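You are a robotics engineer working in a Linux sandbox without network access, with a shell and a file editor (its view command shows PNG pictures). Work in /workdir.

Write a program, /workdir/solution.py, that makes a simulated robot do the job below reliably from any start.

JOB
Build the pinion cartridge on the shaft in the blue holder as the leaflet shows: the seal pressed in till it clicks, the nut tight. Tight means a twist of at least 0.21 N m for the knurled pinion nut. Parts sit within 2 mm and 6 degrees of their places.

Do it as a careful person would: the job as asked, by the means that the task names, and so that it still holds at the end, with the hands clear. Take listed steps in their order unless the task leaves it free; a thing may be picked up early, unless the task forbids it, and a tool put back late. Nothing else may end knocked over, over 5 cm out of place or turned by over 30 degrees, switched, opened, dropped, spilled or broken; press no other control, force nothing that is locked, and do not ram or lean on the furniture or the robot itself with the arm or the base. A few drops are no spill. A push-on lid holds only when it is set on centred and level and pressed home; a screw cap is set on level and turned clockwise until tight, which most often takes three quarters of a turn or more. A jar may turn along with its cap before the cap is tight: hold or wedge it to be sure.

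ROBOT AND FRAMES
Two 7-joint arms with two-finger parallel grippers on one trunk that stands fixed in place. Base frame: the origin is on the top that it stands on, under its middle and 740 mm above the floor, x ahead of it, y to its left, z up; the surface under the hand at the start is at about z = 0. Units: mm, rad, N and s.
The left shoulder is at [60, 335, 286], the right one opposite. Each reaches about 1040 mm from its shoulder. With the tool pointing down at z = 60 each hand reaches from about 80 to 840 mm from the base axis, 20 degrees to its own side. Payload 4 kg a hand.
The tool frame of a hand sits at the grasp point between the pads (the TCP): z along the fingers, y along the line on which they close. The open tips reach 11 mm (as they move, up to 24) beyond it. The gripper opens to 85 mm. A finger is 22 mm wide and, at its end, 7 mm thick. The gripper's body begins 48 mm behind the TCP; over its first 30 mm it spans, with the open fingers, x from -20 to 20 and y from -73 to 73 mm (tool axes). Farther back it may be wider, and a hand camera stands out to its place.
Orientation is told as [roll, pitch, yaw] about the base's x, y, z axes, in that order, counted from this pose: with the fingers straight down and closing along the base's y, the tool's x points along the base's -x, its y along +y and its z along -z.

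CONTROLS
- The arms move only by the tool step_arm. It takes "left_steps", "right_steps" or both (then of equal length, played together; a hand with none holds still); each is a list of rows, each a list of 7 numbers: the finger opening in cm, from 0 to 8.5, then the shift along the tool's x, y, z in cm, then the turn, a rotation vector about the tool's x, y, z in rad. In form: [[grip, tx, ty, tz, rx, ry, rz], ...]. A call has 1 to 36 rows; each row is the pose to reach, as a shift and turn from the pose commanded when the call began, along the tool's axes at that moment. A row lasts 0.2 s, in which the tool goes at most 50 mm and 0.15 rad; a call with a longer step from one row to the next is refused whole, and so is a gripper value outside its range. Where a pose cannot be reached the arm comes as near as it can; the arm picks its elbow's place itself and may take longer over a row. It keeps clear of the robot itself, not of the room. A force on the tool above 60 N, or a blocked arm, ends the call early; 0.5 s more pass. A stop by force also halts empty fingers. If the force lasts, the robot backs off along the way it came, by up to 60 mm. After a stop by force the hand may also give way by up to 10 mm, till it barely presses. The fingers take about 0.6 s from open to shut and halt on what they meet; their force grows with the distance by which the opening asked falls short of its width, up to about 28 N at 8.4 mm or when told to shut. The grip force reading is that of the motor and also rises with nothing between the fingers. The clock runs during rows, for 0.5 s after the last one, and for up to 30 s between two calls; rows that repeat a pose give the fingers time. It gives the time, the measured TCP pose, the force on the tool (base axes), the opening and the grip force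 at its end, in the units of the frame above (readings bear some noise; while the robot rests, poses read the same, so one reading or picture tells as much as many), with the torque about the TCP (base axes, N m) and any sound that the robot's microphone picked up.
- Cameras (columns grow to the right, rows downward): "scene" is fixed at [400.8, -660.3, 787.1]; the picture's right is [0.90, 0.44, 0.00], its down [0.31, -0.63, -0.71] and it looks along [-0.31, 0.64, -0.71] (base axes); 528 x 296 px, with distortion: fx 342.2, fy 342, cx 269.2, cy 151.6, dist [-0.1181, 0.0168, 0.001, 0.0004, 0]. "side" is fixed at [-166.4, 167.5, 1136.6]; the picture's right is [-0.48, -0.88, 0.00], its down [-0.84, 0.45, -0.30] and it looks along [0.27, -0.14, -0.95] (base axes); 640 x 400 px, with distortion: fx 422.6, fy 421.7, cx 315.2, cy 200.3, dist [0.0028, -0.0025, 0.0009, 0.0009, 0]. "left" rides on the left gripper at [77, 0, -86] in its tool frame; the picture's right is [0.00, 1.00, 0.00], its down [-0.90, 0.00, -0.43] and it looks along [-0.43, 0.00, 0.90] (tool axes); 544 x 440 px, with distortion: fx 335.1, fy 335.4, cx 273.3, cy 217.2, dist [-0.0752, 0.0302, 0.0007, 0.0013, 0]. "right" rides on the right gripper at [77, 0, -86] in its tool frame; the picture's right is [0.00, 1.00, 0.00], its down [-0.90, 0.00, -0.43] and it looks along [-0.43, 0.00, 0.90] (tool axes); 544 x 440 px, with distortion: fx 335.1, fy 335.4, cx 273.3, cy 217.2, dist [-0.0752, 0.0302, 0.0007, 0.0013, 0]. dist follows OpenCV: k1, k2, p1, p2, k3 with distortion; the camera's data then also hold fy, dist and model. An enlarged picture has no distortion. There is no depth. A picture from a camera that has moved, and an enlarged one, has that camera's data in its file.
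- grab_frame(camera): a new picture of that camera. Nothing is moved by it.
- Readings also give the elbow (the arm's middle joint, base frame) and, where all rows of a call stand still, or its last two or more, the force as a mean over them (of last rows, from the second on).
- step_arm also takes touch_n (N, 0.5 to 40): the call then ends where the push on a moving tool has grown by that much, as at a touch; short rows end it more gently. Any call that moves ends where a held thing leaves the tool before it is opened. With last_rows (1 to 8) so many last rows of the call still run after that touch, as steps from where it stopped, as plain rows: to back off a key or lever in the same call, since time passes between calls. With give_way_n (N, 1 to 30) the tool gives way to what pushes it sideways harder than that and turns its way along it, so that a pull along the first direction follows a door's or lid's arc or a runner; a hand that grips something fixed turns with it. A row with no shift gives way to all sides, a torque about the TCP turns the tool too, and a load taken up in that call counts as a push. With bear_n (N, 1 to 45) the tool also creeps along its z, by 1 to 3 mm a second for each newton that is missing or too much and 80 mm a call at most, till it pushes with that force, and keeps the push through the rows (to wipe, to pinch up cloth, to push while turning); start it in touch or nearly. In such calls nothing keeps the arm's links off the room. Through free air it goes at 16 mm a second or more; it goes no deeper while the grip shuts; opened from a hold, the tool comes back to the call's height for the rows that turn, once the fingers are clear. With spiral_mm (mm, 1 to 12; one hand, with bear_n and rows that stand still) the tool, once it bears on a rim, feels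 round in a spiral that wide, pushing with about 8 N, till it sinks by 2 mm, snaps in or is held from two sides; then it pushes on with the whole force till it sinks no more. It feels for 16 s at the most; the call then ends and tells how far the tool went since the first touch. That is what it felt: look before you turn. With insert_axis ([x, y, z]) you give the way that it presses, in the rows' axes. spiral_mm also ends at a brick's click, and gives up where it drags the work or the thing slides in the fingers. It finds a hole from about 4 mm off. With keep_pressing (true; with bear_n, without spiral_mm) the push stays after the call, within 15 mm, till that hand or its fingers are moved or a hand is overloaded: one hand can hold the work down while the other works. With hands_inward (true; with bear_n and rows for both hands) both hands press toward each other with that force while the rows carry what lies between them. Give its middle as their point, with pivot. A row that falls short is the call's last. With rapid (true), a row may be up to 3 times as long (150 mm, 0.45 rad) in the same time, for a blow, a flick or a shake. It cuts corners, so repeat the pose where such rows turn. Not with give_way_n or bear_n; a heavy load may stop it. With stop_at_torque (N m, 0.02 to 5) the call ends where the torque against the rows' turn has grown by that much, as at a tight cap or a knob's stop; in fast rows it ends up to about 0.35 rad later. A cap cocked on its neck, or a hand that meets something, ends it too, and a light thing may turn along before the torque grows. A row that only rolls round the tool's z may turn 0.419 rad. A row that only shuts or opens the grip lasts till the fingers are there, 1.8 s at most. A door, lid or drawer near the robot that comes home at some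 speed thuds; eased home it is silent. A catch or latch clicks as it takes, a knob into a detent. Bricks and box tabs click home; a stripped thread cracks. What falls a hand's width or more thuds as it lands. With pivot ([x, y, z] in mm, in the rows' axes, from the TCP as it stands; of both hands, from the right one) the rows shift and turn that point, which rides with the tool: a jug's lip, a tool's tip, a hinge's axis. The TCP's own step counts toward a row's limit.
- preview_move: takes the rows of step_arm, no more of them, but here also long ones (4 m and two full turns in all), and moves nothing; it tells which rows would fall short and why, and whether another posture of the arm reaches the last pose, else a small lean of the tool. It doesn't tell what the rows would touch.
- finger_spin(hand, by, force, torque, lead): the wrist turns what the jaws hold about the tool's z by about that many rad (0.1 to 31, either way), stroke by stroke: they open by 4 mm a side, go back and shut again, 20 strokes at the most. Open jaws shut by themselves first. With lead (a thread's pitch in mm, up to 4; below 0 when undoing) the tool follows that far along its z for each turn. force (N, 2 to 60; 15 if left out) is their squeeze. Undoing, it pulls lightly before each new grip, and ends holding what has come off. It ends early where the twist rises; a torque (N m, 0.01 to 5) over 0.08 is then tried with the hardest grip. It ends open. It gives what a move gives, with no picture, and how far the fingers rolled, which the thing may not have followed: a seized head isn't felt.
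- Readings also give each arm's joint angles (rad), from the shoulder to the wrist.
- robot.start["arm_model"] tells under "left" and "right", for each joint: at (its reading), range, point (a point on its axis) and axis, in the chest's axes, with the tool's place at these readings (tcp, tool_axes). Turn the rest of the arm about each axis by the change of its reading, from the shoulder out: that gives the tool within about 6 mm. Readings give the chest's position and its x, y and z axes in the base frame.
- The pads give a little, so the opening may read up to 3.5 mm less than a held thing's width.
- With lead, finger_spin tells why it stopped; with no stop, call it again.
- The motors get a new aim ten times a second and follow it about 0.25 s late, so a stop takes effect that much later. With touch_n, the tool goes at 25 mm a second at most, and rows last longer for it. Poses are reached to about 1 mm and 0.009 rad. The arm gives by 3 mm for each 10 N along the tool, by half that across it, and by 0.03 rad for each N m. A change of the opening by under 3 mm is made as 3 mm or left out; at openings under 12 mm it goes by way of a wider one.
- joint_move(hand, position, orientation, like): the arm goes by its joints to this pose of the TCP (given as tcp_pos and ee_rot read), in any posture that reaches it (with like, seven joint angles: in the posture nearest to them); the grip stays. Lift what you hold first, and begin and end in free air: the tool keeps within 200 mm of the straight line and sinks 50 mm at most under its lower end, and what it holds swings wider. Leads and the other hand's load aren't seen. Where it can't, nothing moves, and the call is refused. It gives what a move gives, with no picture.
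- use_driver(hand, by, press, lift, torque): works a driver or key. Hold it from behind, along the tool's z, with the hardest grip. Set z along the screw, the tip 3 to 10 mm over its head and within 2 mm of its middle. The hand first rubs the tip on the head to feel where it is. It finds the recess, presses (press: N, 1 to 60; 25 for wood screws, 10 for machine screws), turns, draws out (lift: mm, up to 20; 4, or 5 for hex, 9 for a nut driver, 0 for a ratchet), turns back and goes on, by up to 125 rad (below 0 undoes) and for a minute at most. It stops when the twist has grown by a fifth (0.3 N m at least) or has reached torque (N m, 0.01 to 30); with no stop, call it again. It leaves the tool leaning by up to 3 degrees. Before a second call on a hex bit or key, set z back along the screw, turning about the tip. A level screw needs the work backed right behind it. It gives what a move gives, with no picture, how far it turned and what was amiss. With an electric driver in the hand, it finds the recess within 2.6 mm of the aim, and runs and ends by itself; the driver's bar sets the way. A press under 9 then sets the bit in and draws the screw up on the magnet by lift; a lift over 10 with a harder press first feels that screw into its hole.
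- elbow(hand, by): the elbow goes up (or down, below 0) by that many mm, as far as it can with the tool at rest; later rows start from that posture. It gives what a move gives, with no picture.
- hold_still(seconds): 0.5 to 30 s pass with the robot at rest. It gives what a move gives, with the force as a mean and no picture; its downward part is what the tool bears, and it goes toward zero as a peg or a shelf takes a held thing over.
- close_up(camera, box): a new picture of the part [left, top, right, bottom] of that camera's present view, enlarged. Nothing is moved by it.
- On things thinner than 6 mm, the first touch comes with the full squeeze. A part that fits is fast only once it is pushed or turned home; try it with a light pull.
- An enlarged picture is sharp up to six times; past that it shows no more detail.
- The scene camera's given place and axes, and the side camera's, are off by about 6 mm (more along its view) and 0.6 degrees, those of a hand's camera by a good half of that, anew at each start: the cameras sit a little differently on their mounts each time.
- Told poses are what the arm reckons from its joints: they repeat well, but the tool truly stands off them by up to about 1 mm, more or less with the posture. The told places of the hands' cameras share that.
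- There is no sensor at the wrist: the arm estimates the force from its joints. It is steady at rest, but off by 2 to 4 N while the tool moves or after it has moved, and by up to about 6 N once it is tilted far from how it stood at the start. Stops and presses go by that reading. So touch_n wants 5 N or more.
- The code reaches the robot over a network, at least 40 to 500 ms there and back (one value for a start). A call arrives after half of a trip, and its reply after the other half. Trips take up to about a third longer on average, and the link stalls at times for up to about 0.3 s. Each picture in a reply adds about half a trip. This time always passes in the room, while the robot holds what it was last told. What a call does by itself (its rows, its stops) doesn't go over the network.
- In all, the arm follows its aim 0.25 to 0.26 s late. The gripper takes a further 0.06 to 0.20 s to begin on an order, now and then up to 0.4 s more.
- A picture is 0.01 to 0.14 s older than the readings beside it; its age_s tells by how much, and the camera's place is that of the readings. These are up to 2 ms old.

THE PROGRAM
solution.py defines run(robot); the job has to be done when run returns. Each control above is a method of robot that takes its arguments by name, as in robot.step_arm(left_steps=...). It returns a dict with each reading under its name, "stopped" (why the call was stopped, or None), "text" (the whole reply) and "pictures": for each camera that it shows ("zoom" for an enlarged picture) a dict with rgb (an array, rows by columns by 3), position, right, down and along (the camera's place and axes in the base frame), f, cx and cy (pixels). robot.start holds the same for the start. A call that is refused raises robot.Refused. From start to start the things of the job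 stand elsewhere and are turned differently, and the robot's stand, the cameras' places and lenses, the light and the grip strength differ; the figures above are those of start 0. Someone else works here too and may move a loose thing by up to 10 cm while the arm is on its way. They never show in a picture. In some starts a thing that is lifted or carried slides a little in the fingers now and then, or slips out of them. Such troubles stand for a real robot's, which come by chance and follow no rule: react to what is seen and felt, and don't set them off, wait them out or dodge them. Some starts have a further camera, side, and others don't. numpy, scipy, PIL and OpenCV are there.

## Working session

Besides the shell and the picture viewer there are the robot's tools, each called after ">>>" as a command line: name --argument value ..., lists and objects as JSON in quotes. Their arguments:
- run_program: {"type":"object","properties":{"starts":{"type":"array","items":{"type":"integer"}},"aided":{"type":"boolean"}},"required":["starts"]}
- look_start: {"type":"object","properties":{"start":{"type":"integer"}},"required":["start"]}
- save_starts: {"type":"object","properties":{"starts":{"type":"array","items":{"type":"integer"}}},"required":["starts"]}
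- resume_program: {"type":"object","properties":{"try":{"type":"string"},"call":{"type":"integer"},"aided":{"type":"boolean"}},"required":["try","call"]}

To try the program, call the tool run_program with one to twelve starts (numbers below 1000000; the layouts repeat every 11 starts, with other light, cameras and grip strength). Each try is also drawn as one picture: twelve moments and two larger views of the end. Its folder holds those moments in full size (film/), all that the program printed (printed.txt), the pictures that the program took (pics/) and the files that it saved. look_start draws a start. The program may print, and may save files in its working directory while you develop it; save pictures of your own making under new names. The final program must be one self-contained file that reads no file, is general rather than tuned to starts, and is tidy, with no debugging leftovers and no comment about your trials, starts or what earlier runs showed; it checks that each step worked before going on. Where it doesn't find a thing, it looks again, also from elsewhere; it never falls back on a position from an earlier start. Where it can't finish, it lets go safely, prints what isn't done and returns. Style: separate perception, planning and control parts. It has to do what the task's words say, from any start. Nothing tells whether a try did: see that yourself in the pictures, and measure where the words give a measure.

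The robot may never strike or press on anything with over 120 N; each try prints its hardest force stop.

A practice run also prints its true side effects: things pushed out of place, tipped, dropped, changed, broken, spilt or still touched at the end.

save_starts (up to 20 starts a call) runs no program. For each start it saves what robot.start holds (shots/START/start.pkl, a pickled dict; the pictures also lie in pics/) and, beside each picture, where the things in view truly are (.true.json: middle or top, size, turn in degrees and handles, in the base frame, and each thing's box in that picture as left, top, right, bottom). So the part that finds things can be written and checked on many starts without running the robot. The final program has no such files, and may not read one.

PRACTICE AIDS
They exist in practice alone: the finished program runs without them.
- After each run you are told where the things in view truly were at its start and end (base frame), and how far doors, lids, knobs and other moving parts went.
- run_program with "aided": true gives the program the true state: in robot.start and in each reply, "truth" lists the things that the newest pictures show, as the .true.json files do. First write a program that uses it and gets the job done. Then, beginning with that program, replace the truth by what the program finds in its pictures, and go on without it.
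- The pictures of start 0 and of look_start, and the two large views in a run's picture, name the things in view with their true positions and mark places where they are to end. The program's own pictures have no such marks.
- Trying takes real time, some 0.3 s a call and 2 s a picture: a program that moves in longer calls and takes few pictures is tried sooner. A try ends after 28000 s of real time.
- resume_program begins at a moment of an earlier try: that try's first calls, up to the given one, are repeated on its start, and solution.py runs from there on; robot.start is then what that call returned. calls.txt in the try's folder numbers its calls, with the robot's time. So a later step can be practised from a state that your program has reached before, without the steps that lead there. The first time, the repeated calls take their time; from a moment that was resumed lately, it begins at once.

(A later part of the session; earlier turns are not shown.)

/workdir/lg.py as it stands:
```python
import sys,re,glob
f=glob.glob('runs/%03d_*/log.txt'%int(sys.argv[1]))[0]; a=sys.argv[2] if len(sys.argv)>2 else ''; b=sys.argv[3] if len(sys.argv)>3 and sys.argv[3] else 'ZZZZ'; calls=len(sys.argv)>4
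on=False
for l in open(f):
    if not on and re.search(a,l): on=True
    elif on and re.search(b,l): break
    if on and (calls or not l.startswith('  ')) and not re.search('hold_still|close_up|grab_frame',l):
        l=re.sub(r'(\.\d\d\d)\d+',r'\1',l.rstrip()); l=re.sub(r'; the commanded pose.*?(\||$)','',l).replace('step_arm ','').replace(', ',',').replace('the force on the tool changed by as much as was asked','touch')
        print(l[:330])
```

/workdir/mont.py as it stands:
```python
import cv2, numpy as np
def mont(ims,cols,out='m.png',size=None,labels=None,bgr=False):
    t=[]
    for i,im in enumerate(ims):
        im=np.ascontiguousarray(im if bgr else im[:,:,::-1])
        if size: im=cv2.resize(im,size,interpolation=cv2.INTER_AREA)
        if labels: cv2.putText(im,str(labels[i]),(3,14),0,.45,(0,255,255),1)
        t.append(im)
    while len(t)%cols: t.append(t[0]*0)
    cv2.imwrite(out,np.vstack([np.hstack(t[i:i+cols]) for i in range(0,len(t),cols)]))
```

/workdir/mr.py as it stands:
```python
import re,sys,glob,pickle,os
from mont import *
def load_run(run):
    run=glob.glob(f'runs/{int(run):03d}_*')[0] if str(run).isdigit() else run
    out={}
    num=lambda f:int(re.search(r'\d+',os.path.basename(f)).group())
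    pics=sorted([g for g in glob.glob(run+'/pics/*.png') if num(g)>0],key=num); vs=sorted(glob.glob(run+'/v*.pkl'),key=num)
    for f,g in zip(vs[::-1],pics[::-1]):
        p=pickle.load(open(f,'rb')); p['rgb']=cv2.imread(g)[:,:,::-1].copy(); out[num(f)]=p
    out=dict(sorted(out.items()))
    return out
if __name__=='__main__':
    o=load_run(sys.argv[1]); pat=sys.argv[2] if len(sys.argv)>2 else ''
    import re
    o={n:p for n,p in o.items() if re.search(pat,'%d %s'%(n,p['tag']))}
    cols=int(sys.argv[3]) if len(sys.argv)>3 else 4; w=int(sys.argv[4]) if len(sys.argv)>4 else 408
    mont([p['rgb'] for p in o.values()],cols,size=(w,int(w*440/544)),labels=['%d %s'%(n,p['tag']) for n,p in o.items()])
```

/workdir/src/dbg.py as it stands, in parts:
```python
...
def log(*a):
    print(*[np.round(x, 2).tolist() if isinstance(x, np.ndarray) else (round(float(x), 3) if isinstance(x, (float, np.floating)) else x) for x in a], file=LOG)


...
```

>>> run_program --starts '[111,113,116,118]' --aided true

```text
start 111: the program ran to its end; ended at 46 s after 29 calls; force stops 0; side effects: none; picture: runs/026_start111/film.png
truly, at the start (base frame, mm): brass depth shim middle [33.0, -110.0, 16.0], turned -75.0 degrees; large bearing cone middle [146.0, -348.0, 8.0], turned -88.0 degrees; large bearing cup middle [232.0, -185.0, 7.0], turned -84.0 degrees; black spacer sleeve middle [232.0, -91.0, 11.0], turned -122.0 degrees; red bearing cage middle [251.0, -283.0, 30.0], turned -67.0 degrees; small bearing cup middle [211.0, -522.0, 6.0], turned -83.0 degrees; small bearing cone middle [124.0, -670.0, 8.0], turned -90.0 degrees; black oil slinger middle [49.0, -170.0, 16.0], turned -75.0 degrees; splined drive flange middle [266.0, -608.0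, 13.0], turned -117.0 degrees; pinion washer middle [64.0, -226.0, 17.0], turned -75.0 degrees; green oil seal middle [57.0, -519.0, 6.0], turned -118.0 degrees; knurled pinion nut middle [4.0, -652.0, 8.0], turned -91.0 degrees; pinion leaflet middle [506.0, -463.0, 133.0], turned -83.0 degrees; pinion shaft middle [180.0, -430.0, 70.0], turned -90.0 degrees; white tray middle [305.0, 185.0, 13.0], turned -90.0 degrees
truly, at the end (base frame, mm): brass depth shim middle [33.0, -110.0, 16.0], turned -75.0 degrees; large bearing cone middle [146.0, -348.0, 8.0], turned -88.0 degrees; large bearing cup middle [232.0, -185.0, 7.0], turned -84.0 degrees; black spacer sleeve middle [232.0, -91.0, 11.0], turned -122.0 degrees; red bearing cage middle [251.0, -283.0, 30.0], turned -67.0 degrees; small bearing cup middle [211.0, -522.0, 6.0], turned -83.0 degrees; small bearing cone middle [124.0, -670.0, 8.0], turned -90.0 degrees; black oil slinger middle [49.0, -170.0, 16.0], turned -75.0 degrees; splined drive flange middle [266.0, -608.0, 13.0], turned -117.0 degrees; pinion washer middle [64.0, -226.0, 17.0], turned -75.0 degrees; green oil seal middle [57.0, -519.0, 6.0], turned -118.0 degrees; knurled pinion nut middle [4.0, -652.0, 8.0], turned -91.0 degrees; pinion shaft middle [180.0, -430.0, 70.0], turned -90.0 degrees; pinion leaflet middle [506.0, -463.0, 133.0], turned -83.0 degrees; white tray middle [305.0, 185.0, 13.0], turned -90.0 degrees; shim board middle [49.0, -170.0, 8.0], turned -75.0 degrees

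start 113: the program ran to its end; ended at 48 s after 28 calls; force stops 0; side effects: none; picture: runs/026_start113/film.png
truly, at the start (base frame, mm): brass depth shim middle [315.0, -193.0, 16.0], turned 83.0 degrees; large bearing cone middle [323.0, 5.0, 8.0], turned 78.0 degrees; large bearing cup middle [90.0, -76.0, 7.0], turned 118.0 degrees; black spacer sleeve middle [147.0, -293.0, 11.0], turned 117.0 degrees; red bearing cage middle [101.0, -188.0, 30.0], turned 96.0 degrees; small bearing cup middle [202.0, 110.0, 6.0], turned 106.0 degrees; small bearing cone middle [124.0, 195.0, 8.0], turned 96.0 degrees; black oil slinger middle [323.0, -131.0, 16.0], turned 83.0 degrees; splined drive flange middle [9.0, 193.0, 13.0], turned 113.0 degrees; pinion washer middle [330.0, -74.0, 17.0], turned 83.0 degrees; green oil seal middle [285.0, 208.0, 6.0], turned 95.0 degrees; knurled pinion nut middle [283.0, 274.0, 8.0], turned 104.0 degrees; shim board middle [323.0, -131.0, 8.0], turned 83.0 degrees; pinion shaft middle [170.0, 30.0, 70.0], turned 90.0 degrees
truly, at the end (base frame, mm): brass depth shim middle [315.0, -193.0, 16.0], turned 83.0 degrees; large bearing cone middle [323.0, 5.0, 8.0], turned 78.0 degrees; large bearing cup middle [90.0, -76.0, 7.0], turned 118.0 degrees; black spacer sleeve middle [147.0, -293.0, 11.0], turned 117.0 degrees; red bearing cage middle [101.0, -188.0, 30.0], turned 96.0 degrees; small bearing cup middle [202.0, 110.0, 6.0], turned 106.0 degrees; small bearing cone middle [124.0, 195.0, 8.0], turned 96.0 degrees; black oil slinger middle [323.0, -131.0, 16.0], turned 83.0 degrees; splined drive flange middle [9.0, 193.0, 13.0], turned 113.0 degrees; pinion washer middle [330.0, -74.0,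 17.0], turned 83.0 degrees; green oil seal middle [285.0, 208.0, 6.0], turned 95.0 degrees; knurled pinion nut middle [283.0, 274.0, 8.0], turned 104.0 degrees; pinion shaft middle [170.0, 30.0, 70.0], turned 90.0 degrees; shim board middle [323.0, -131.0, 8.0], turned 83.0 degrees; pinion leaflet middle [-159.0, -25.0, 133.0], turned 89.0 degrees

start 116: the program ran to its end; ended at 33 s after 23 calls; force stops 0; side effects: none; picture: runs/026_start116/film.png
truly, at the start (base frame, mm): brass depth shim middle [274.0, -258.0, 16.0], turned 82.0 degrees; large bearing cone middle [175.0, -83.0, 8.0], turned 83.0 degrees; large bearing cup middle [193.0, -181.0, 7.0], turned 99.0 degrees; black spacer sleeve middle [12.0, -257.0, 11.0], turned 80.0 degrees; red bearing cage middle [58.0, -151.0, 30.0], turned 73.0 degrees; small bearing cup middle [236.0, 33.0, 6.0], turned 104.0 degrees; small bearing cone middle [165.0, 270.0, 8.0], turned 104.0 degrees; black oil slinger middle [283.0, -196.0, 16.0], turned 82.0 degrees; splined drive flange middle [75.0, 185.0, 13.0], turned 90.0 degrees; pinion washer middle [291.0, -139.0, 17.0], turned 82.0 degrees; green oil seal middle [188.0, 194.0, 6.0], turned 86.0 degrees; knurled pinion nut middle [152.0, 333.0, 8.0], turned 86.0 degrees; shim board middle [283.0, -196.0, 8.0], turned 82.0 degrees
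truly, at the end (base frame, mm): brass depth shim middle [274.0, -258.0, 16.0], turned 82.0 degrees; large bearing cone middle [175.0, -83.0, 8.0], turned 83.0 degrees; large bearing cup middle [193.0, -181.0, 7.0], turned 99.0 degrees; black spacer sleeve middle [12.0, -257.0, 11.0], turned 80.0 degrees; red bearing cage middle [58.0, -151.0, 30.0], turned 73.0 degrees; small bearing cup middle [236.0, 33.0, 6.0], turned 104.0 degrees; small bearing cone middle [165.0, 270.0, 8.0], turned 104.0 degrees; black oil slinger middle [283.0, -196.0, 16.0], turned 82.0 degrees; splined drive flange middle [75.0, 185.0, 13.0], turned 90.0 degrees; pinion washer middle [291.0, -139.0, 17.0], turned 82.0 degrees; green oil seal middle [188.0, 194.0, 6.0], turned 86.0 degrees; knurled pinion nut middle [152.0, 333.0, 8.0], turned 86.0 degrees; pinion shaft middle [120.0, 30.0, 70.0], turned 90.0 degrees; shim board middle [283.0, -196.0, 8.0], turned 82.0 degrees; pinion leaflet middle [-209.0, -33.0, 133.0], turned 96.0 degrees

start 118: the program ran to its end; ended at 24 s after 21 calls; force stops 0; side effects: none; picture: runs/026_start118/film.png
truly, at the start (base frame, mm): brass depth shim middle [294.0, -203.0, 16.0], turned 86.0 degrees; large bearing cone middle [284.0, 15.0, 8.0], turned 93.0 degrees; large bearing cup middle [185.0, -135.0, 7.0], turned 78.0 degrees; black spacer sleeve middle [277.0, -264.0, 11.0], turned 100.0 degrees; red bearing cage middle [20.0, -148.0, 30.0], turned 107.0 degrees; small bearing cup middle [113.0, 160.0, 6.0], turned 115.0 degrees; small bearing cone middle [181.0, 285.0, 8.0], turned 121.0 degrees; black oil slinger middle [298.0, -142.0, 16.0], turned 86.0 degrees; splined drive flange middle [14.0,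 99.0, 13.0], turned 56.0 degrees; pinion washer middle [302.0, -84.0, 17.0], turned 86.0 degrees; green oil seal middle [231.0, 89.0, 6.0], turned 88.0 degrees; knurled pinion nut middle [315.0, 205.0, 8.0], turned 98.0 degrees; shim board middle [298.0, -142.0, 8.0], turned 86.0 degrees
truly, at the end (base frame, mm): brass depth shim middle [294.0, -203.0, 16.0], turned 86.0 degrees; large bearing cone middle [284.0, 15.0, 8.0], turned 93.0 degrees; large bearing cup middle [185.0, -135.0, 7.0], turned 78.0 degrees; black spacer sleeve middle [277.0, -264.0, 11.0], turned 100.0 degrees; red bearing cage middle [20.0, -148.0, 30.0], turned 107.0 degrees; small bearing cup middle [113.0, 160.0, 6.0], turned 115.0 degrees; small bearing cone middle [181.0, 285.0, 8.0], turned 121.0 degrees; black oil slinger middle [298.0, -142.0, 16.0], turned 86.0 degrees; splined drive flange middle [14.0, 99.0, 13.0], turned 56.0 degrees; pinion washer middle [302.0, -84.0, 17.0], turned 86.0 degrees; green oil seal middle [231.0, 89.0, 6.0], turned 88.0 degrees; knurled pinion nut middle [315.0, 205.0, 8.0], turned 98.0 degrees; shim board middle [298.0, -142.0, 8.0], turned 86.0 degrees; pinion shaft middle [120.0, 30.0, 70.0], turned 90.0 degrees
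```

```bash
cd /workdir && python3 - <<'E'
t=open('mr.py').read()
t=t.replace("    run=glob.glob(f'runs/{int(run):03d}_*')[0] if str(run).isdigit() else run\n","    run=rundir(run)\n").replace("def load_run","""def rundir(run):
    a,_,b=str(run).partition('_')
    return glob.glob('runs/%03d_start%s'%(int(a),b or '*'))[0]
def load_run""")
open('mr.py','w').write(t)
t=open('lg.py').read().replace("f=glob.glob('runs/%03d_*/log.txt'%int(sys.argv[1]))[0];","r,_,s=sys.argv[1].partition('_'); f=glob.glob('runs/%03d_start%s/log.txt'%(int(r),s or '*'))[0];")
open('lg.py','w').write(t)
E
for s in 111 113 116 118; do python3 lg.py 26_$s | sed 's/np.float64//g' | cut -c1-150; done
```

```text
survey left [302.98,48.11,408.89] None
recognise [234.08,-185.47,0.0] [('large bearing cup',0.97,(0.3))]
recognise [35.08,-112.47,15.0] [('brass shim',0.92,(11.3))]
recognise [52.08,-172.47,15.0] [('oil slinger',0.88,(13.1))]
recognise [234.08,-92.47,0.0] [('spacer sleeve',0.96,(-1.0))]
survey left [156.46,-218.52,384.64] (array([ 181.961,-430.022]),(0.0))
recognise [65.57,-226.98,15.0] [('washer',0.97,(13.2))]
recognise [252.57,-282.98,0.0] [('bearing cage',0.98,(-0.4))]
recognise [147.57,-348.98,0.0] [('large bearing cone',0.96,(0.2)),('small bearing cone',0.44,(2.4))]
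recognise [498.57,-364.98,15.0] []
survey right [275.51,-510.72,417.35] None
recognise [126.84,-670.85,0.0] [('small bearing cone',0.95,(0.7))]
recognise [212.84,-522.85,0.0] [('small bearing cup',0.97,(1.2))]
recognise [59.84,-520.85,0.0] [('oil seal',0.91,(-2.8)),('spacer sleeve',0.45,(-0.2))]
recognise [267.84,-607.85,0.0] [('drive flange',0.74,(-2.1))]
recognise [7.84,-653.85,0.0] [('nut',0.79,(-2.0))]
RESULT 38.6 15.309 holder [181.96,-430.02,132.0] [180.0,-430.0,70.0] missing [] errs [3,3,3,3,2,1,2,2,2,2,2,3]
survey left [301.46,66.19,408.79] (array([166.460, 24.186]),(1.570))
recognise [327.7,-80.72,0.0] [('washer',0.96,(17.2))]
recognise [281.7,203.28,0.0] [('oil seal',0.95,(0.5)),('spacer sleeve',0.44,(-4.2))]
recognise [197.7,105.28,0.0] [('small bearing cup',0.94,(3.9))]
recognise [278.7,269.28,0.0] [('nut',0.87,(0.8))]
recognise [320.7,0.28,0.0] [('large bearing cone',0.9,(2.9)),('large bearing cup',0.61,(-5.7))]
recognise [119.7,189.28,0.0] [('small bearing cone',0.69,(2.0))]
recognise [82.7,-84.72,0.0] [('large bearing cup',0.75,(4.5))]
survey left [186.09,-124.28,405.48] None
recognise [96.39,-192.64,0.0] [('bearing cage',0.94,(3.0))]
recognise [312.39,-196.64,15.0] [('brass shim',0.97,(14.8))]
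recognise [142.39,-299.64,0.0] [('spacer sleeve',0.91,(0.9))]
recognise [319.39,-134.64,15.0] [('oil slinger',0.9,(16.4)),('small bearing cup',0.34,(-3.5))]
survey left [194.93,110.7,350.6] None
recognise [5.1,189.04,0.0] [('drive flange',0.61,(1.9))]
RESULT 46.5 13.512 holder [166.46,24.19,132.0] [170.0,30.0,70.0] missing [] errs [6,4,5,5,5,6,8,6,4,7,4,5]
survey left [256.29,90.15,408.69] (array([119.792 , 29.401]),(1.570))
recognise [193.58,-175.68,0.0] [('large bearing cup',0.55,(2.5))]
recognise [232.58,33.32,0.0] [('small bearing cup',0.91,(-6.7))]
recognise [186.58,189.32,15.0] [('oil seal',0.87,(-7.6)),('spacer sleeve',0.48,(5.1))]
recognise [148.58,327.32,0.0] [('nut',0.76,(-6.3))]
recognise [175.58,-76.68,0.0] [('large bearing cone',0.83,(-9.1)),('small bearing cone',0.41,(1.1))]
recognise [162.58,265.32,0.0] [('small bearing cone',0.76,(-7.1))]
recognise [73.58,181.32,0.0] [('drive flange',0.68,(-7.8))]
survey left [116.06,-100.75,404.23] None
recognise [286.25,-138.89,15.0] [('washer',0.85,(3.6))]
recognise [191.25,-180.89,0.0] [('large bearing cup',0.88,(-9.1))]
recognise [58.25,-152.89,0.0] [('bearing cage',0.89,(-8.7))]
recognise [277.25,-193.89,15.0] [('oil slinger',0.78,(4.5))]
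recognise [14.25,-257.89,0.0] [('spacer sleeve',0.8,(-6.9))]
recognise [270.25,-255.89,15.0] [('brass shim',0.82,(4.0))]
RESULT 26.0 13.912 holder [119.79,29.4,132.0] [120.0,30.0,70.0] missing [] errs [2,3,5,2,4,3,2,1,2,3,2,4]
survey left [299.23,63.46,408.96] (array([118.479, 32.708]),(1.570))
recognise [312.82,208.52,0.0] [('nut',0.97,(-1.3))]
recognise [183.82,-131.48,0.0] [('large bearing cup',0.95,(-2.0))]
recognise [275.82,-259.48,0.0] [('spacer sleeve',0.87,(-6.2))]
recognise [228.82,92.52,0.0] [('oil seal',0.94,(-1.7)),('spacer sleeve',0.51,(-1.8))]
recognise [281.82,18.52,15.0] [('large bearing cone',0.92,(-1.0))]
recognise [110.82,163.52,0.0] [('small bearing cup',0.81,(0.6))]
recognise [178.82,288.52,0.0] [('small bearing cone',0.72,(0.9))]
recognise [11.82,101.52,0.0] [('drive flange',0.67,(-1.6))]
survey left [157.06,-127.16,405.14] None
recognise [300.04,-79.2,15.0] [('washer',0.96,(12.3))]
recognise [292.04,-199.2,15.0] [('brass shim',0.93,(11.2))]
recognise [18.04,-145.2,0.0] [('bearing cage',0.94,(-1.6))]
recognise [295.04,-137.2,15.0] [('oil slinger',0.93,(13.7))]
RESULT 20.5 12.488 holder [118.48,32.71,132.0] [120.0,30.0,70.0] missing [] errs [4,3,3,3,3,3,4,3,4,3,3,4]
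```

```bash
cd /workdir && ls && wc -l src/*.py && cat build.py && cat src/kin.py src/parts.py src/plan.py
```

```text
base.py
build.py
fake.py
lathe.py
ld.py
lg.py
lg.sh
m.png
mont.py
mr.py
pics
runs
shots
solution.py
src
start0
t1.py
t10.py
t11.py
t12.py
t13.py
t14.py
t15.py
t16.py
t17.py
t2.py
t3.py
t4.py
t5.py
t6.py
t7.py
t8.py
t9.py
vt.py
   66 src/bench.py
  112 src/control.py
   45 src/dbg.py
  112 src/exp1.py
   56 src/exp2.py
   42 src/exp3.py
   47 src/exp4.py
    8 src/exp5.py
   18 src/exp6.py
    7 src/exp7.py
  179 src/job.py
  106 src/kin.py
   39 src/parts.py
  224 src/plan.py
  168 src/scout.py
  248 src/vision.py
 1477 total
import sys,re
def build(names,extra=''):
    imports=[];body=[]
    for n in names:
        t=open(f'src/{n}.py').read()
        lines=t.split('\n'); rest=[]
        for l in lines:
            if re.match(r'from (kin|plan|control|parts|vision|scout|job|dbg|bench) import',l): continue
            if re.match(r'(import|from) \S+',l):
                if l not in imports: imports.append(l)
            else: rest.append(l)
        body.append('\n'.join(rest).strip('\n'))
    return '\n'.join(imports)+'\n\n'+'\n\n\n'.join(body)+'\n'+extra
if __name__=='__main__':
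    open('solution.py','w').write(build(sys.argv[1:]))
import numpy as np
from scipy.spatial.transform import Rotation
HANDS = ('left', 'right')
UP = np.array([0., 0., 1.])
TOOL_DOWN = np.diag([-1., 1., -1.])


def rot(vector):
    return Rotation.from_rotvec(vector).as_matrix()


def rotvec(matrix):
    return Rotation.from_matrix(matrix).as_rotvec()


def from_rpy(angles):
    return Rotation.from_euler('xyz', angles).as_matrix() @ TOOL_DOWN


def to_rpy(axes):
    return Rotation.from_matrix(axes @ TOOL_DOWN.T).as_euler('xyz')


def tool_axes(yaw, lean=0.0):
    """Fingers down, leaning about their closing line; a positive lean lifts the camera's side."""
    return rot([0, 0, yaw]) @ TOOL_DOWN @ rot([0, lean, 0])


def wrap(angle, period=2 * np.pi):
    return (angle + period / 2) % period - period / 2


def unit(vector):
    return vector / np.linalg.norm(vector, axis=-1, keepdims=True)


class Kinematics:
    """One arm as a product of turns about its joint axes; all methods take batches."""

    def __init__(self, model, chest):
        turn, shift = np.eye(3), np.array(chest, float)
        points, axes = [], []
        for axis, point, reading in zip(model['axis'], model['point'], model['at']):
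            axis, point = unit(np.array(axis)), np.array(point)
            points.append(turn @ point + shift)
            axes.append(turn @ axis)
            back = rot(-reading * axis)
            shift, turn = shift + turn @ (point - back @ point), turn @ back
        self.points, self.axes = np.array(points), np.array(axes)
        self.tcp = turn @ model['tcp'] + shift
        self.tool = Rotation.from_matrix(turn @ np.array(model['tool_axes']).T).as_matrix()
        self.low, self.high = np.array(model['range']).T
        self.signs = np.sign(self.axes.sum(1))
        self.cross = np.array([np.cross(np.eye(3), axis) for axis in self.axes])
        self.shoulder = np.append(self.points[0, :2], self.points[1, 2])
        self.upper, self.fore = np.diff(self.points[1::2, 2])
        self.hand = self.tcp[2] - self.points[5, 2]

    def forward(self, q):
        """Joint places (n, 7, 3), joint axes (n, 7, 3), TCP (n, 3) and tool axes (n, 3, 3)."""
        q = np.atleast_2d(q)
        turn, shift = np.tile(np.eye(3), (len(q), 1, 1)), np.zeros((len(q), 3))
        places, axes = np.empty((2, len(q), 7, 3))
        for j, (point, cross) in enumerate(zip(self.points, self.cross)):
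            places[:, j], axes[:, j] = turn @ point + shift, turn @ self.axes[j]
            angle = q[:, j, None, None]
            turn = turn @ (np.eye(3) + np.sin(angle) * cross + (1 - np.cos(angle)) * (cross @ cross))
            shift = places[:, j] - turn @ point
        return places, axes, turn @ self.tcp + shift, turn @ self.tool

    def solve(self, q, tcp, axes, rounds=4):
        """Postures near q for the poses given, and how many mm each one misses by."""
        q = np.array(np.atleast_2d(q))
        for done in range(rounds + 1):
            places, joint_axes, at, turned = self.forward(q)
            twist = np.cross(turned, axes + 0 * turned, axis=1).sum(2) / 2
            error = np.concatenate([tcp - at, 300 * twist], 1)
            if done == rounds:
                return q, np.linalg.norm(error, axis=1)
            jac = np.concatenate([np.cross(joint_axes, at[:, None] - places), 300 * joint_axes], 2)
            gram = jac.transpose(0, 2, 1) @ jac + 25 * np.eye(6)
            q += np.clip((jac @ np.linalg.solve(gram, error[..., None]))[..., 0], -0.4, 0.4)

    def seeds(self, tcp, axes, swivel, flip_shoulder, flip_wrist):
        """Closed-form postures that leave out the small sideways offsets of the links."""
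        reach = tcp - self.hand * axes[:, :, 2] - self.shoulder
        length = np.clip(np.linalg.norm(reach, axis=1), 150, self.upper + self.fore - 0.5)
        along = unit(reach)
        side = unit(np.cross(UP, along))
        out = np.cos(swivel)[:, None] * np.cross(along, side) + np.sin(swivel)[:, None] * side
        lift = np.arccos((self.upper ** 2 + length ** 2 - self.fore ** 2) / (2 * self.upper * length))
        bend = np.arccos((length ** 2 - self.upper ** 2 - self.fore ** 2) / (2 * self.upper * self.fore))
        z = np.cos(lift)[:, None] * along + np.sin(lift)[:, None] * out
        y = np.cross(out, along)
        upper = np.stack([np.cross(y, z), y, z], 2)
        wrist = (upper @ rot(bend[:, None] * [0, 1, 0])).transpose(0, 2, 1) @ axes @ self.tool.T

        def zyz(m, flip):
            sign = 1 - 2 * flip
            return [np.arctan2(sign * m[:, 1, 2], sign * m[:, 0, 2]), sign * np.arccos(np.clip(m[:, 2, 2], -1, 1)),
                    np.arctan2(sign * m[:, 2, 1], -sign * m[:, 2, 0])]
        return np.stack(zyz(upper, flip_shoulder) + [bend] + zyz(wrist, flip_wrist), 1) * self.signs

    def slack(self, q):
        """Angle left to the nearest joint limit."""
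        return np.minimum(q - self.low, self.high - q).min(-1)
from dataclasses import dataclass


@dataclass(frozen=True, eq=False)
class Part:
    """A turned part, in mm. Rings, tints and holes are placed by their radius and their height above its foot."""
    name: str
    radius: float
    height: float
    width: float        # across the place where it is gripped
    hold: float         # height from which the pads touch it
    seat: float         # height of its foot above the bench once it is in place
    ledge: float        # height of what lies under the finger tips on the way there
    rings: tuple        # circular edges that show from above
    tints: tuple        # colours that show from above
    holes: tuple = ()   # circle of six bolt holes, and the radius of each
    shelf: float = 0.0  # height of the rib on which it is laid out
    squeeze: float = 18.0


SHIM = Part('brass shim', 19, 1, 38, -2, 38, 38, ((12.9, 1), (18.9, 1)), ((16, 1, 'brass'),), shelf=15)
LARGE_CONE = Part('large bearing cone', 25, 16, 43, 8, 39, 38, ((13.54, 16), (16.58, 16), (19.4, 14)),
                  ((15, 16, 'grey'), (18.4, 14, 'brass')))
LARGE_CUP = Part('large bearing cup', 26, 13, 52, 6, 42, 38, ((19.97, 13), (25.03, 13)), ((22.5, 13, 'grey'),))
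SLEEVE = Part('spacer sleeve', 16.5, 22, 33, 10, 55, 55, ((13.68, 22), (16.2, 22)), ((14.8, 22, 'grey'),))
CAGE = Part('bearing cage', 41, 59, 59, 42, 44, 52, ((26.2, 59), (29.4, 59)), ((27.8, 59, 'grey'), (24, 40, 'red')),
            holes=(36, 8, 3.25))
SMALL_CUP = Part('small bearing cup', 23.5, 12, 47, 7.5, 78, 103, ((20.6, 12), (22.85, 12)), ((21.7, 12, 'grey'),))
SMALL_CONE = Part('small bearing cone', 22.6, 15.5, 45, 10.5, 77, 103, ((11, 15.7), (22.6, 15.7)), ((14, 15, 'grey'),))
SLINGER = Part('oil slinger', 21, 2, 42, -1.5, 92.7, 103, ((10.38, 2), (20.85, 2)), ((15.5, 2, 'grey'),), shelf=15)
SEAL = Part('oil seal', 28, 13, 56, 8, 95.3, 103, ((20, 10), (28, 10)), ((24, 10, 'green'),), squeeze=13)
FLANGE = Part('drive flange', 28, 25, 56, 17, 94, 105, ((10.45, 25), (27.75, 25)), ((15, 25, 'grey'),), holes=(22.1, 25, 3.15))
WASHER = Part('washer', 15, 3, 30, -1, 119, 119, ((7.8, 3), (14.7, 3)), ((11, 3, 'grey'),), shelf=15)
NUT = Part('nut', 16, 16, 32, 7, 122, 122, ((7.26, 16), (15.1, 16)), ((11, 16, 'brass'),))
LEAFLET_ORDER = (SHIM, LARGE_CONE, LARGE_CUP, SLEEVE, CAGE, SMALL_CUP, SMALL_CONE, SLINGER, SEAL, FLANGE, WASHER, NUT)
SHAFT_TOP = 132.0
TIP_RINGS = ((5.6, 0.0),)
SPLINE_RIDGE = (9.2, 116.0)
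HOLDER_SIDE = 100.0
from dataclasses import dataclass
from scipy.sparse.csgraph import dijkstra
from kin import *

# Balls (x, y, z, radius) in the tool frame that enclose the wrist, the gripper's body and its cameras.
HAND_BALLS = np.array([
    (0, 0, -310, 52), (0, 0, -265, 46), (0, 0, -220, 45), (0, 0, -175, 45), (0, 0, -135, 42),
    (0, 0, -105, 38), (0, 0, -72, 24), (64, -30, -148, 24), (64, 0, -148, 26), (64, 30, -148, 24),
    (85, 0, -97, 21), (58, 0, -112, 14), (-38, 0, -100, 27)], float)
# The trunk as upright posts (x, y, radius, bottom, top) and its leaning mast as balls.
TRUNK_POSTS = np.array([(0, 0, 52, 0, 65), (0, 0, 34, 0, 104), (44, 0, 30, 76, 104), (-42, 0, 30, 76, 104),
                        (-85, 0, 38, 76, 120)], float)
MAST_BALLS = np.vstack([np.linspace((0, 0, 110, 27), (-161, 0, 715, 30), 20), (-114, 0, 818, 95)])
CAMERA_PLACE = np.array([77., 0., -86.])
CAMERA_PITCH = np.radians(25.5)
PAD_HALF_WIDTH = 11.0
NO_POSTS = np.zeros((0, 5))


def tip_reach(opening):
    """How far the finger tips stand out beyond the TCP at this opening."""
    return np.interp(opening, [20, 30, 40, 50, 60, 70, 85], [24.1, 23.6, 22.5, 21.0, 19.0, 16.2, 11.0])


def hand_balls(opening, load=None):
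    """The hand with its fingers at this opening, and a load (radius, depth below the tips) if any."""
    half, tip = opening / 2, tip_reach(opening)
    finger = np.array([(0, 26 + half / 2, -62, 24), (0, half + 13, tip - 46, 19)] + [
        (x, half + y, tip - z, r) for x, y, z, r in
        ((-5, 5, 20, 9), (5, 5, 20, 9), (-6.5, 3.5, 6, 6), (6.5, 3.5, 6, 6))])
    balls = [HAND_BALLS, finger, finger * [1, -1, 1, 1]]
    if load is not None:
        radius, depth = load
        balls.append([((radius - 8) * np.cos(a), (radius - 8) * np.sin(a), tip + depth - 6, 10)
                      for a in np.arange(10) * np.pi / 5])
    return np.vstack(balls)


def post_gap(points, posts):
    """Distance of points (..., 3) from each upright post."""
    across = np.hypot(points[..., None, 0] - posts[:, 0], points[..., None, 1] - posts[:, 1]) - posts[:, 2]
    along = np.maximum(posts[:, 3] - points[..., None, 2], points[..., None, 2] - posts[:, 4])
    return np.hypot(np.maximum(across, 0), np.maximum(along, 0)) + np.minimum(np.maximum(across, along), 0)


def ball_gap(points, balls):
    square = (points ** 2).sum(-1)[..., None] - 2 * points @ balls[:, :3].T + (balls[:, :3] ** 2).sum(1)
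    return np.sqrt(np.maximum(square, 0)) - balls[:, 3]


@dataclass
class Stance:
    """A way for one hand to do something: the tool's place and axes and the arm's posture at each waypoint."""
    hand: str
    yaw: float
    lean: float
    points: np.ndarray
    turns: np.ndarray
    postures: np.ndarray
    cost: float


class Planner:
    """Chooses postures and joint paths that keep clear of the robot, the work and the room."""

    def __init__(self, start):
        self.arms = {h: Kinematics(start['arm_model'][h], start['chest position']) for h in HANDS}
        self.posture = {h: np.array(start[h + '_joint angles']) for h in HANDS}
        self.fixed_posts = np.vstack([TRUNK_POSTS] + [(*k.shoulder[:2], 48, 0, 290) for k in self.arms.values()])
        self.random = np.random.default_rng(0)
        self.things = NO_POSTS
        self.tower = NO_POSTS
        self.floor = 140.0
        self.strip = np.array([0., 300.])
        self.room = np.array([[-60., -450.], [480., 450.]])
        for hand in HANDS:
            centres, radii = self.balls(hand, self.posture[hand], hand_balls(85))
            self.allow(centres[0, :, :2] - radii[:, None] - 30)
            self.allow(centres[0, :, :2] + radii[:, None] + 30)

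    def allow(self, points):
        """Widen the floor area within which the arms may move."""
        points = np.vstack([self.room, points])
        self.room = np.array([points.min(0), points.max(0)])

    def balls(self, hand, q, shape):
        places, _, tcp, axes = self.arms[hand].forward(q)
        share = np.linspace(0, 1, 7)[:, None]
        upper = places[:, 1, None] + share * (places[:, 3] - places[:, 1])[:, None]
        fore = places[:, 3, None] + share[1:-1] * (places[:, 5] - places[:, 3])[:, None]
        tool = tcp[:, None] + shape[:, :3] @ axes.transpose(0, 2, 1)
        radii = np.concatenate([[56, 52, 47, 47, 47, 47, 56, 50, 45, 45, 45, 48], shape[:, 3]])
        return np.concatenate([upper, fore, tool], 1), radii

    def body(self, hand, q):
        centres, radii = self.balls(hand, q, hand_balls(85))
        return np.column_stack([centres.reshape(-1, 3), np.tile(radii, len(centres))])

    def gap(self, hand, q, shape, posts, others=None, table=False):
        """Least clearance of each posture; others are further balls, such as the other arm."""
        centres, radii = self.balls(hand, q, shape)
        other = self.arms[HANDS[hand == 'left']]
        balls = np.vstack([MAST_BALLS, (*other.shoulder, 58)] + ([] if others is None else [others]))
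        gaps = np.minimum(ball_gap(centres, balls).min(-1), (self.room[1] - centres[..., :2]).min(-1))
        gaps = np.minimum(gaps, (centres[..., :2] - self.room[0]).min(-1))
        # The leaflet's stand may rise beyond the parts, on either side of the bench.
        beyond = np.maximum(centres[..., 0] - self.strip[1], self.strip[0] - centres[..., 0])
        gaps = np.minimum(gaps, np.maximum(0.45 * centres[..., 2] - 0.89 * beyond, centres[..., 2] - 270))
        low = slice(7, None)
        gaps[:, low] = np.minimum(gaps[:, low], post_gap(centres[:, low], np.vstack([self.fixed_posts, posts])).min(-1))
        own = np.linalg.norm(centres[:, 12:, None] - centres[:, None, :5], axis=-1) - radii[:5]
        gaps[:, 12:] = np.minimum(gaps[:, 12:], own.min(-1))
        if table:
            gaps = np.minimum(gaps, centres[..., 2] - self.floor)
        return (gaps - radii).min(1)

    def sees(self, eyes, targets, posts):
        """Whether the lines from the eyes to the targets pass the robot's fixed parts and these posts."""
        line = eyes[:, None] + np.linspace(0, 1, 25)[:, None] * (targets - eyes)[:, None]
        return np.minimum(post_gap(line, np.vstack([self.fixed_posts, posts])).min((1, 2)),
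                          ball_gap(line, MAST_BALLS).min((1, 2)))

    def stances(self, hand, yaws, leans, waypoints, shape, posts, penalty=None):
        """Workable stances, cheapest first; waypoints(axes, leans) gives the TCP's places and the tool's axes."""
        kin = self.arms[hand]
        yaws, leans = (a.ravel() for a in np.meshgrid(yaws, leans))
        axes = rot(yaws[:, None] * UP) @ TOOL_DOWN @ rot(leans[:, None] * [0, 1, 0])
        points, turns = waypoints(axes[:, None], leans[:, None])
        turns = np.broadcast_to(turns, points.shape + (3,))
        extra = np.zeros(len(yaws)) if penalty is None else penalty(points, turns, yaws, leans)
        pick, swivel, shoulder, wrist = (a.ravel() for a in np.meshgrid(
            np.flatnonzero(extra < 100), np.radians([0, -20, 20, -45, 45]), [0, 1], [0, 1]))
        reach = np.linalg.norm(points - kin.hand * turns[..., 2] - kin.shoulder, axis=-1)
        within = ((reach > 235) & (reach < kin.upper + kin.fore + 5)).all(1)[pick]
        if not within.any():
            return []
        pick, swivel = pick[within], swivel[within]
        q = kin.seeds(points[pick, 0], turns[pick, 0], swivel, shoulder[within], wrist[within])
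        keep = kin.slack(q) > -0.03
        pick, q, cost = pick[keep], q[keep, None], (extra[pick] + 1.2 * np.abs(swivel))[keep]
        gap = np.full(len(pick), np.inf)
        for k in range(points.shape[1]):
            if not len(pick):
                return []
            step, miss = kin.solve(q[:, -1], points[pick, k], turns[pick, k], 6)
            gap = np.minimum(gap, self.gap(hand, step, shape, posts))
            keep = (miss < 0.5) & (kin.slack(step) > 0.03) & (step[:, 3] > 0.25) & (gap > 2)
            q = np.concatenate([q, step[:, None]], 1)[keep]
            pick, cost, gap = pick[keep], cost[keep], gap[keep]
        q = q[:, 1:]
        cost = (cost + 8 * np.maximum(0.25 - kin.slack(q).min(1), 0) + 4 * np.maximum(0.7 - q[:, :, 3].min(1), 0)
                + 3 * np.maximum(1 - gap / 20, 0) ** 2 + 2 * np.maximum(0.25 - np.abs(q[:, :, 1::4]).min((1, 2)), 0)
                + 0.7 * (q[:, 0, 1] < 0) + 0.7 * (q[:, 0, 5] < 0))
        return [Stance(hand, yaws[pick[i]], leans[pick[i]], points[pick[i]], turns[pick[i]], q[i], cost[i])
                for i in np.argsort(cost)]

    @staticmethod
    def travel(a, b):
        change = np.abs(np.asarray(a) - b)
        return 0.3 * change.max(-1) + 0.15 * change.sum(-1)

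    def route(self, hand, goal, shape, posts):
        """Postures whose straight joins lead clear from the present posture to the goal, or None."""
        kin, start = self.arms[hand], self.posture[hand]
        idle = HANDS[hand == 'left']
        others = self.body(idle, self.posture[idle])

        def gap(q):
            return self.gap(hand, q, shape, posts, others, table=True)
        ends = np.array([start, goal])
        end_gaps = gap(ends)

        def passes(a, b, margin):
            line = np.linspace(a, b, int(np.abs(a - b).max() / 0.04) + 2)
            away = np.abs(line[:, None] - ends).max(-1)
            return (gap(line) >= np.minimum(margin, (end_gaps - 3 + 60 * away).min(1))).all()
        _, _, tcp, axes = kin.forward(ends)
        raised = np.vstack([kin.solve(ends, tcp + rise * UP, axes, 6)[0] for rise in (50, 110, 200)])
        for margin, count in ((25, 0), (25, 150), (12, 500)):
            drawn = start + self.random.random((count, 1)) * (goal - start)
            drawn += self.random.normal(0, 1, (count, 7)) * self.random.uniform(0.1, 0.7, (count, 1))
            nodes = np.vstack([raised, drawn])
            nodes = np.vstack([ends, nodes[(kin.slack(nodes) > 0.06) & (nodes[:, 3] > 0.25) & (gap(nodes) > margin)]])
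            lengths, checked = self.travel(nodes[:, None], nodes) + 0.2, set()
            for _ in range(400):
                total, before = dijkstra(lengths, indices=0, return_predecessors=True)
                if np.isinf(total[1]):
                    break
                chain = [1]
                while chain[0]:
                    chain.insert(0, before[chain[0]])
                for a, b in zip(chain, chain[1:]):
                    if (a, b) not in checked and not passes(nodes[a], nodes[b], margin):
                        lengths[a, b] = lengths[b, a] = np.inf
                        break
                    checked.add((a, b))
                else:
                    return self.split(hand, nodes[chain])
        return None

    def split(self, hand, nodes):
        """Cut the joins until the tool stays near the straight line between the ends of each."""
        legs = []
        for a, b in zip(nodes, nodes[1:]):
            tcp = self.arms[hand].forward(np.linspace(a, b, 11))[2]
            bulge = np.linalg.norm(tcp - np.linspace(tcp[0], tcp[-1], 11), axis=1).max()
            direct = bulge < 140 and tcp[:, 2].min() > min(tcp[0, 2], tcp[-1, 2]) - 30
            legs += [b] if direct else self.split(hand, [a, (a + b) / 2, b])
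        return legs

    def rests(self, hand, busy):
        """Resting postures of a hand that leave room for the other arm's postures, best first."""
        kin = self.arms[hand]
        others = self.body(HANDS[hand == 'left'], busy)
        shapes = ((0.15, 1.65, 1.34), (-0.1, 1.45, 1.79), (0.35, 1.3, 1.49), (-0.15, 0.9, 1.9), (0.15, 0.4, 0.5))
        now = self.posture[hand]
        q = np.array([now] + [(turn, a, 0, b, 0, c, np.clip(now[6], -2.6, 2.6))
                              for turn in np.radians(np.arange(-160, 161, 20)) for a, b, c in shapes])
        centres, radii = self.balls(hand, q, hand_balls(85))
        apart = (ball_gap(centres[:, 2:], others).min(-1) - radii[2:]).min(1)
        clear = self.gap(hand, q, hand_balls(85), np.vstack([self.things, self.tower]), table=True)
        clear[0] = np.inf
        cost = self.travel(q, now) + 6 * np.maximum(1 - apart / 110, 0) ** 2 + 0.5 * (np.arange(len(q)) > 0)
        return [q[i] for i in np.argsort(cost) if apart[i] > 12 and clear[i] > 20]
```

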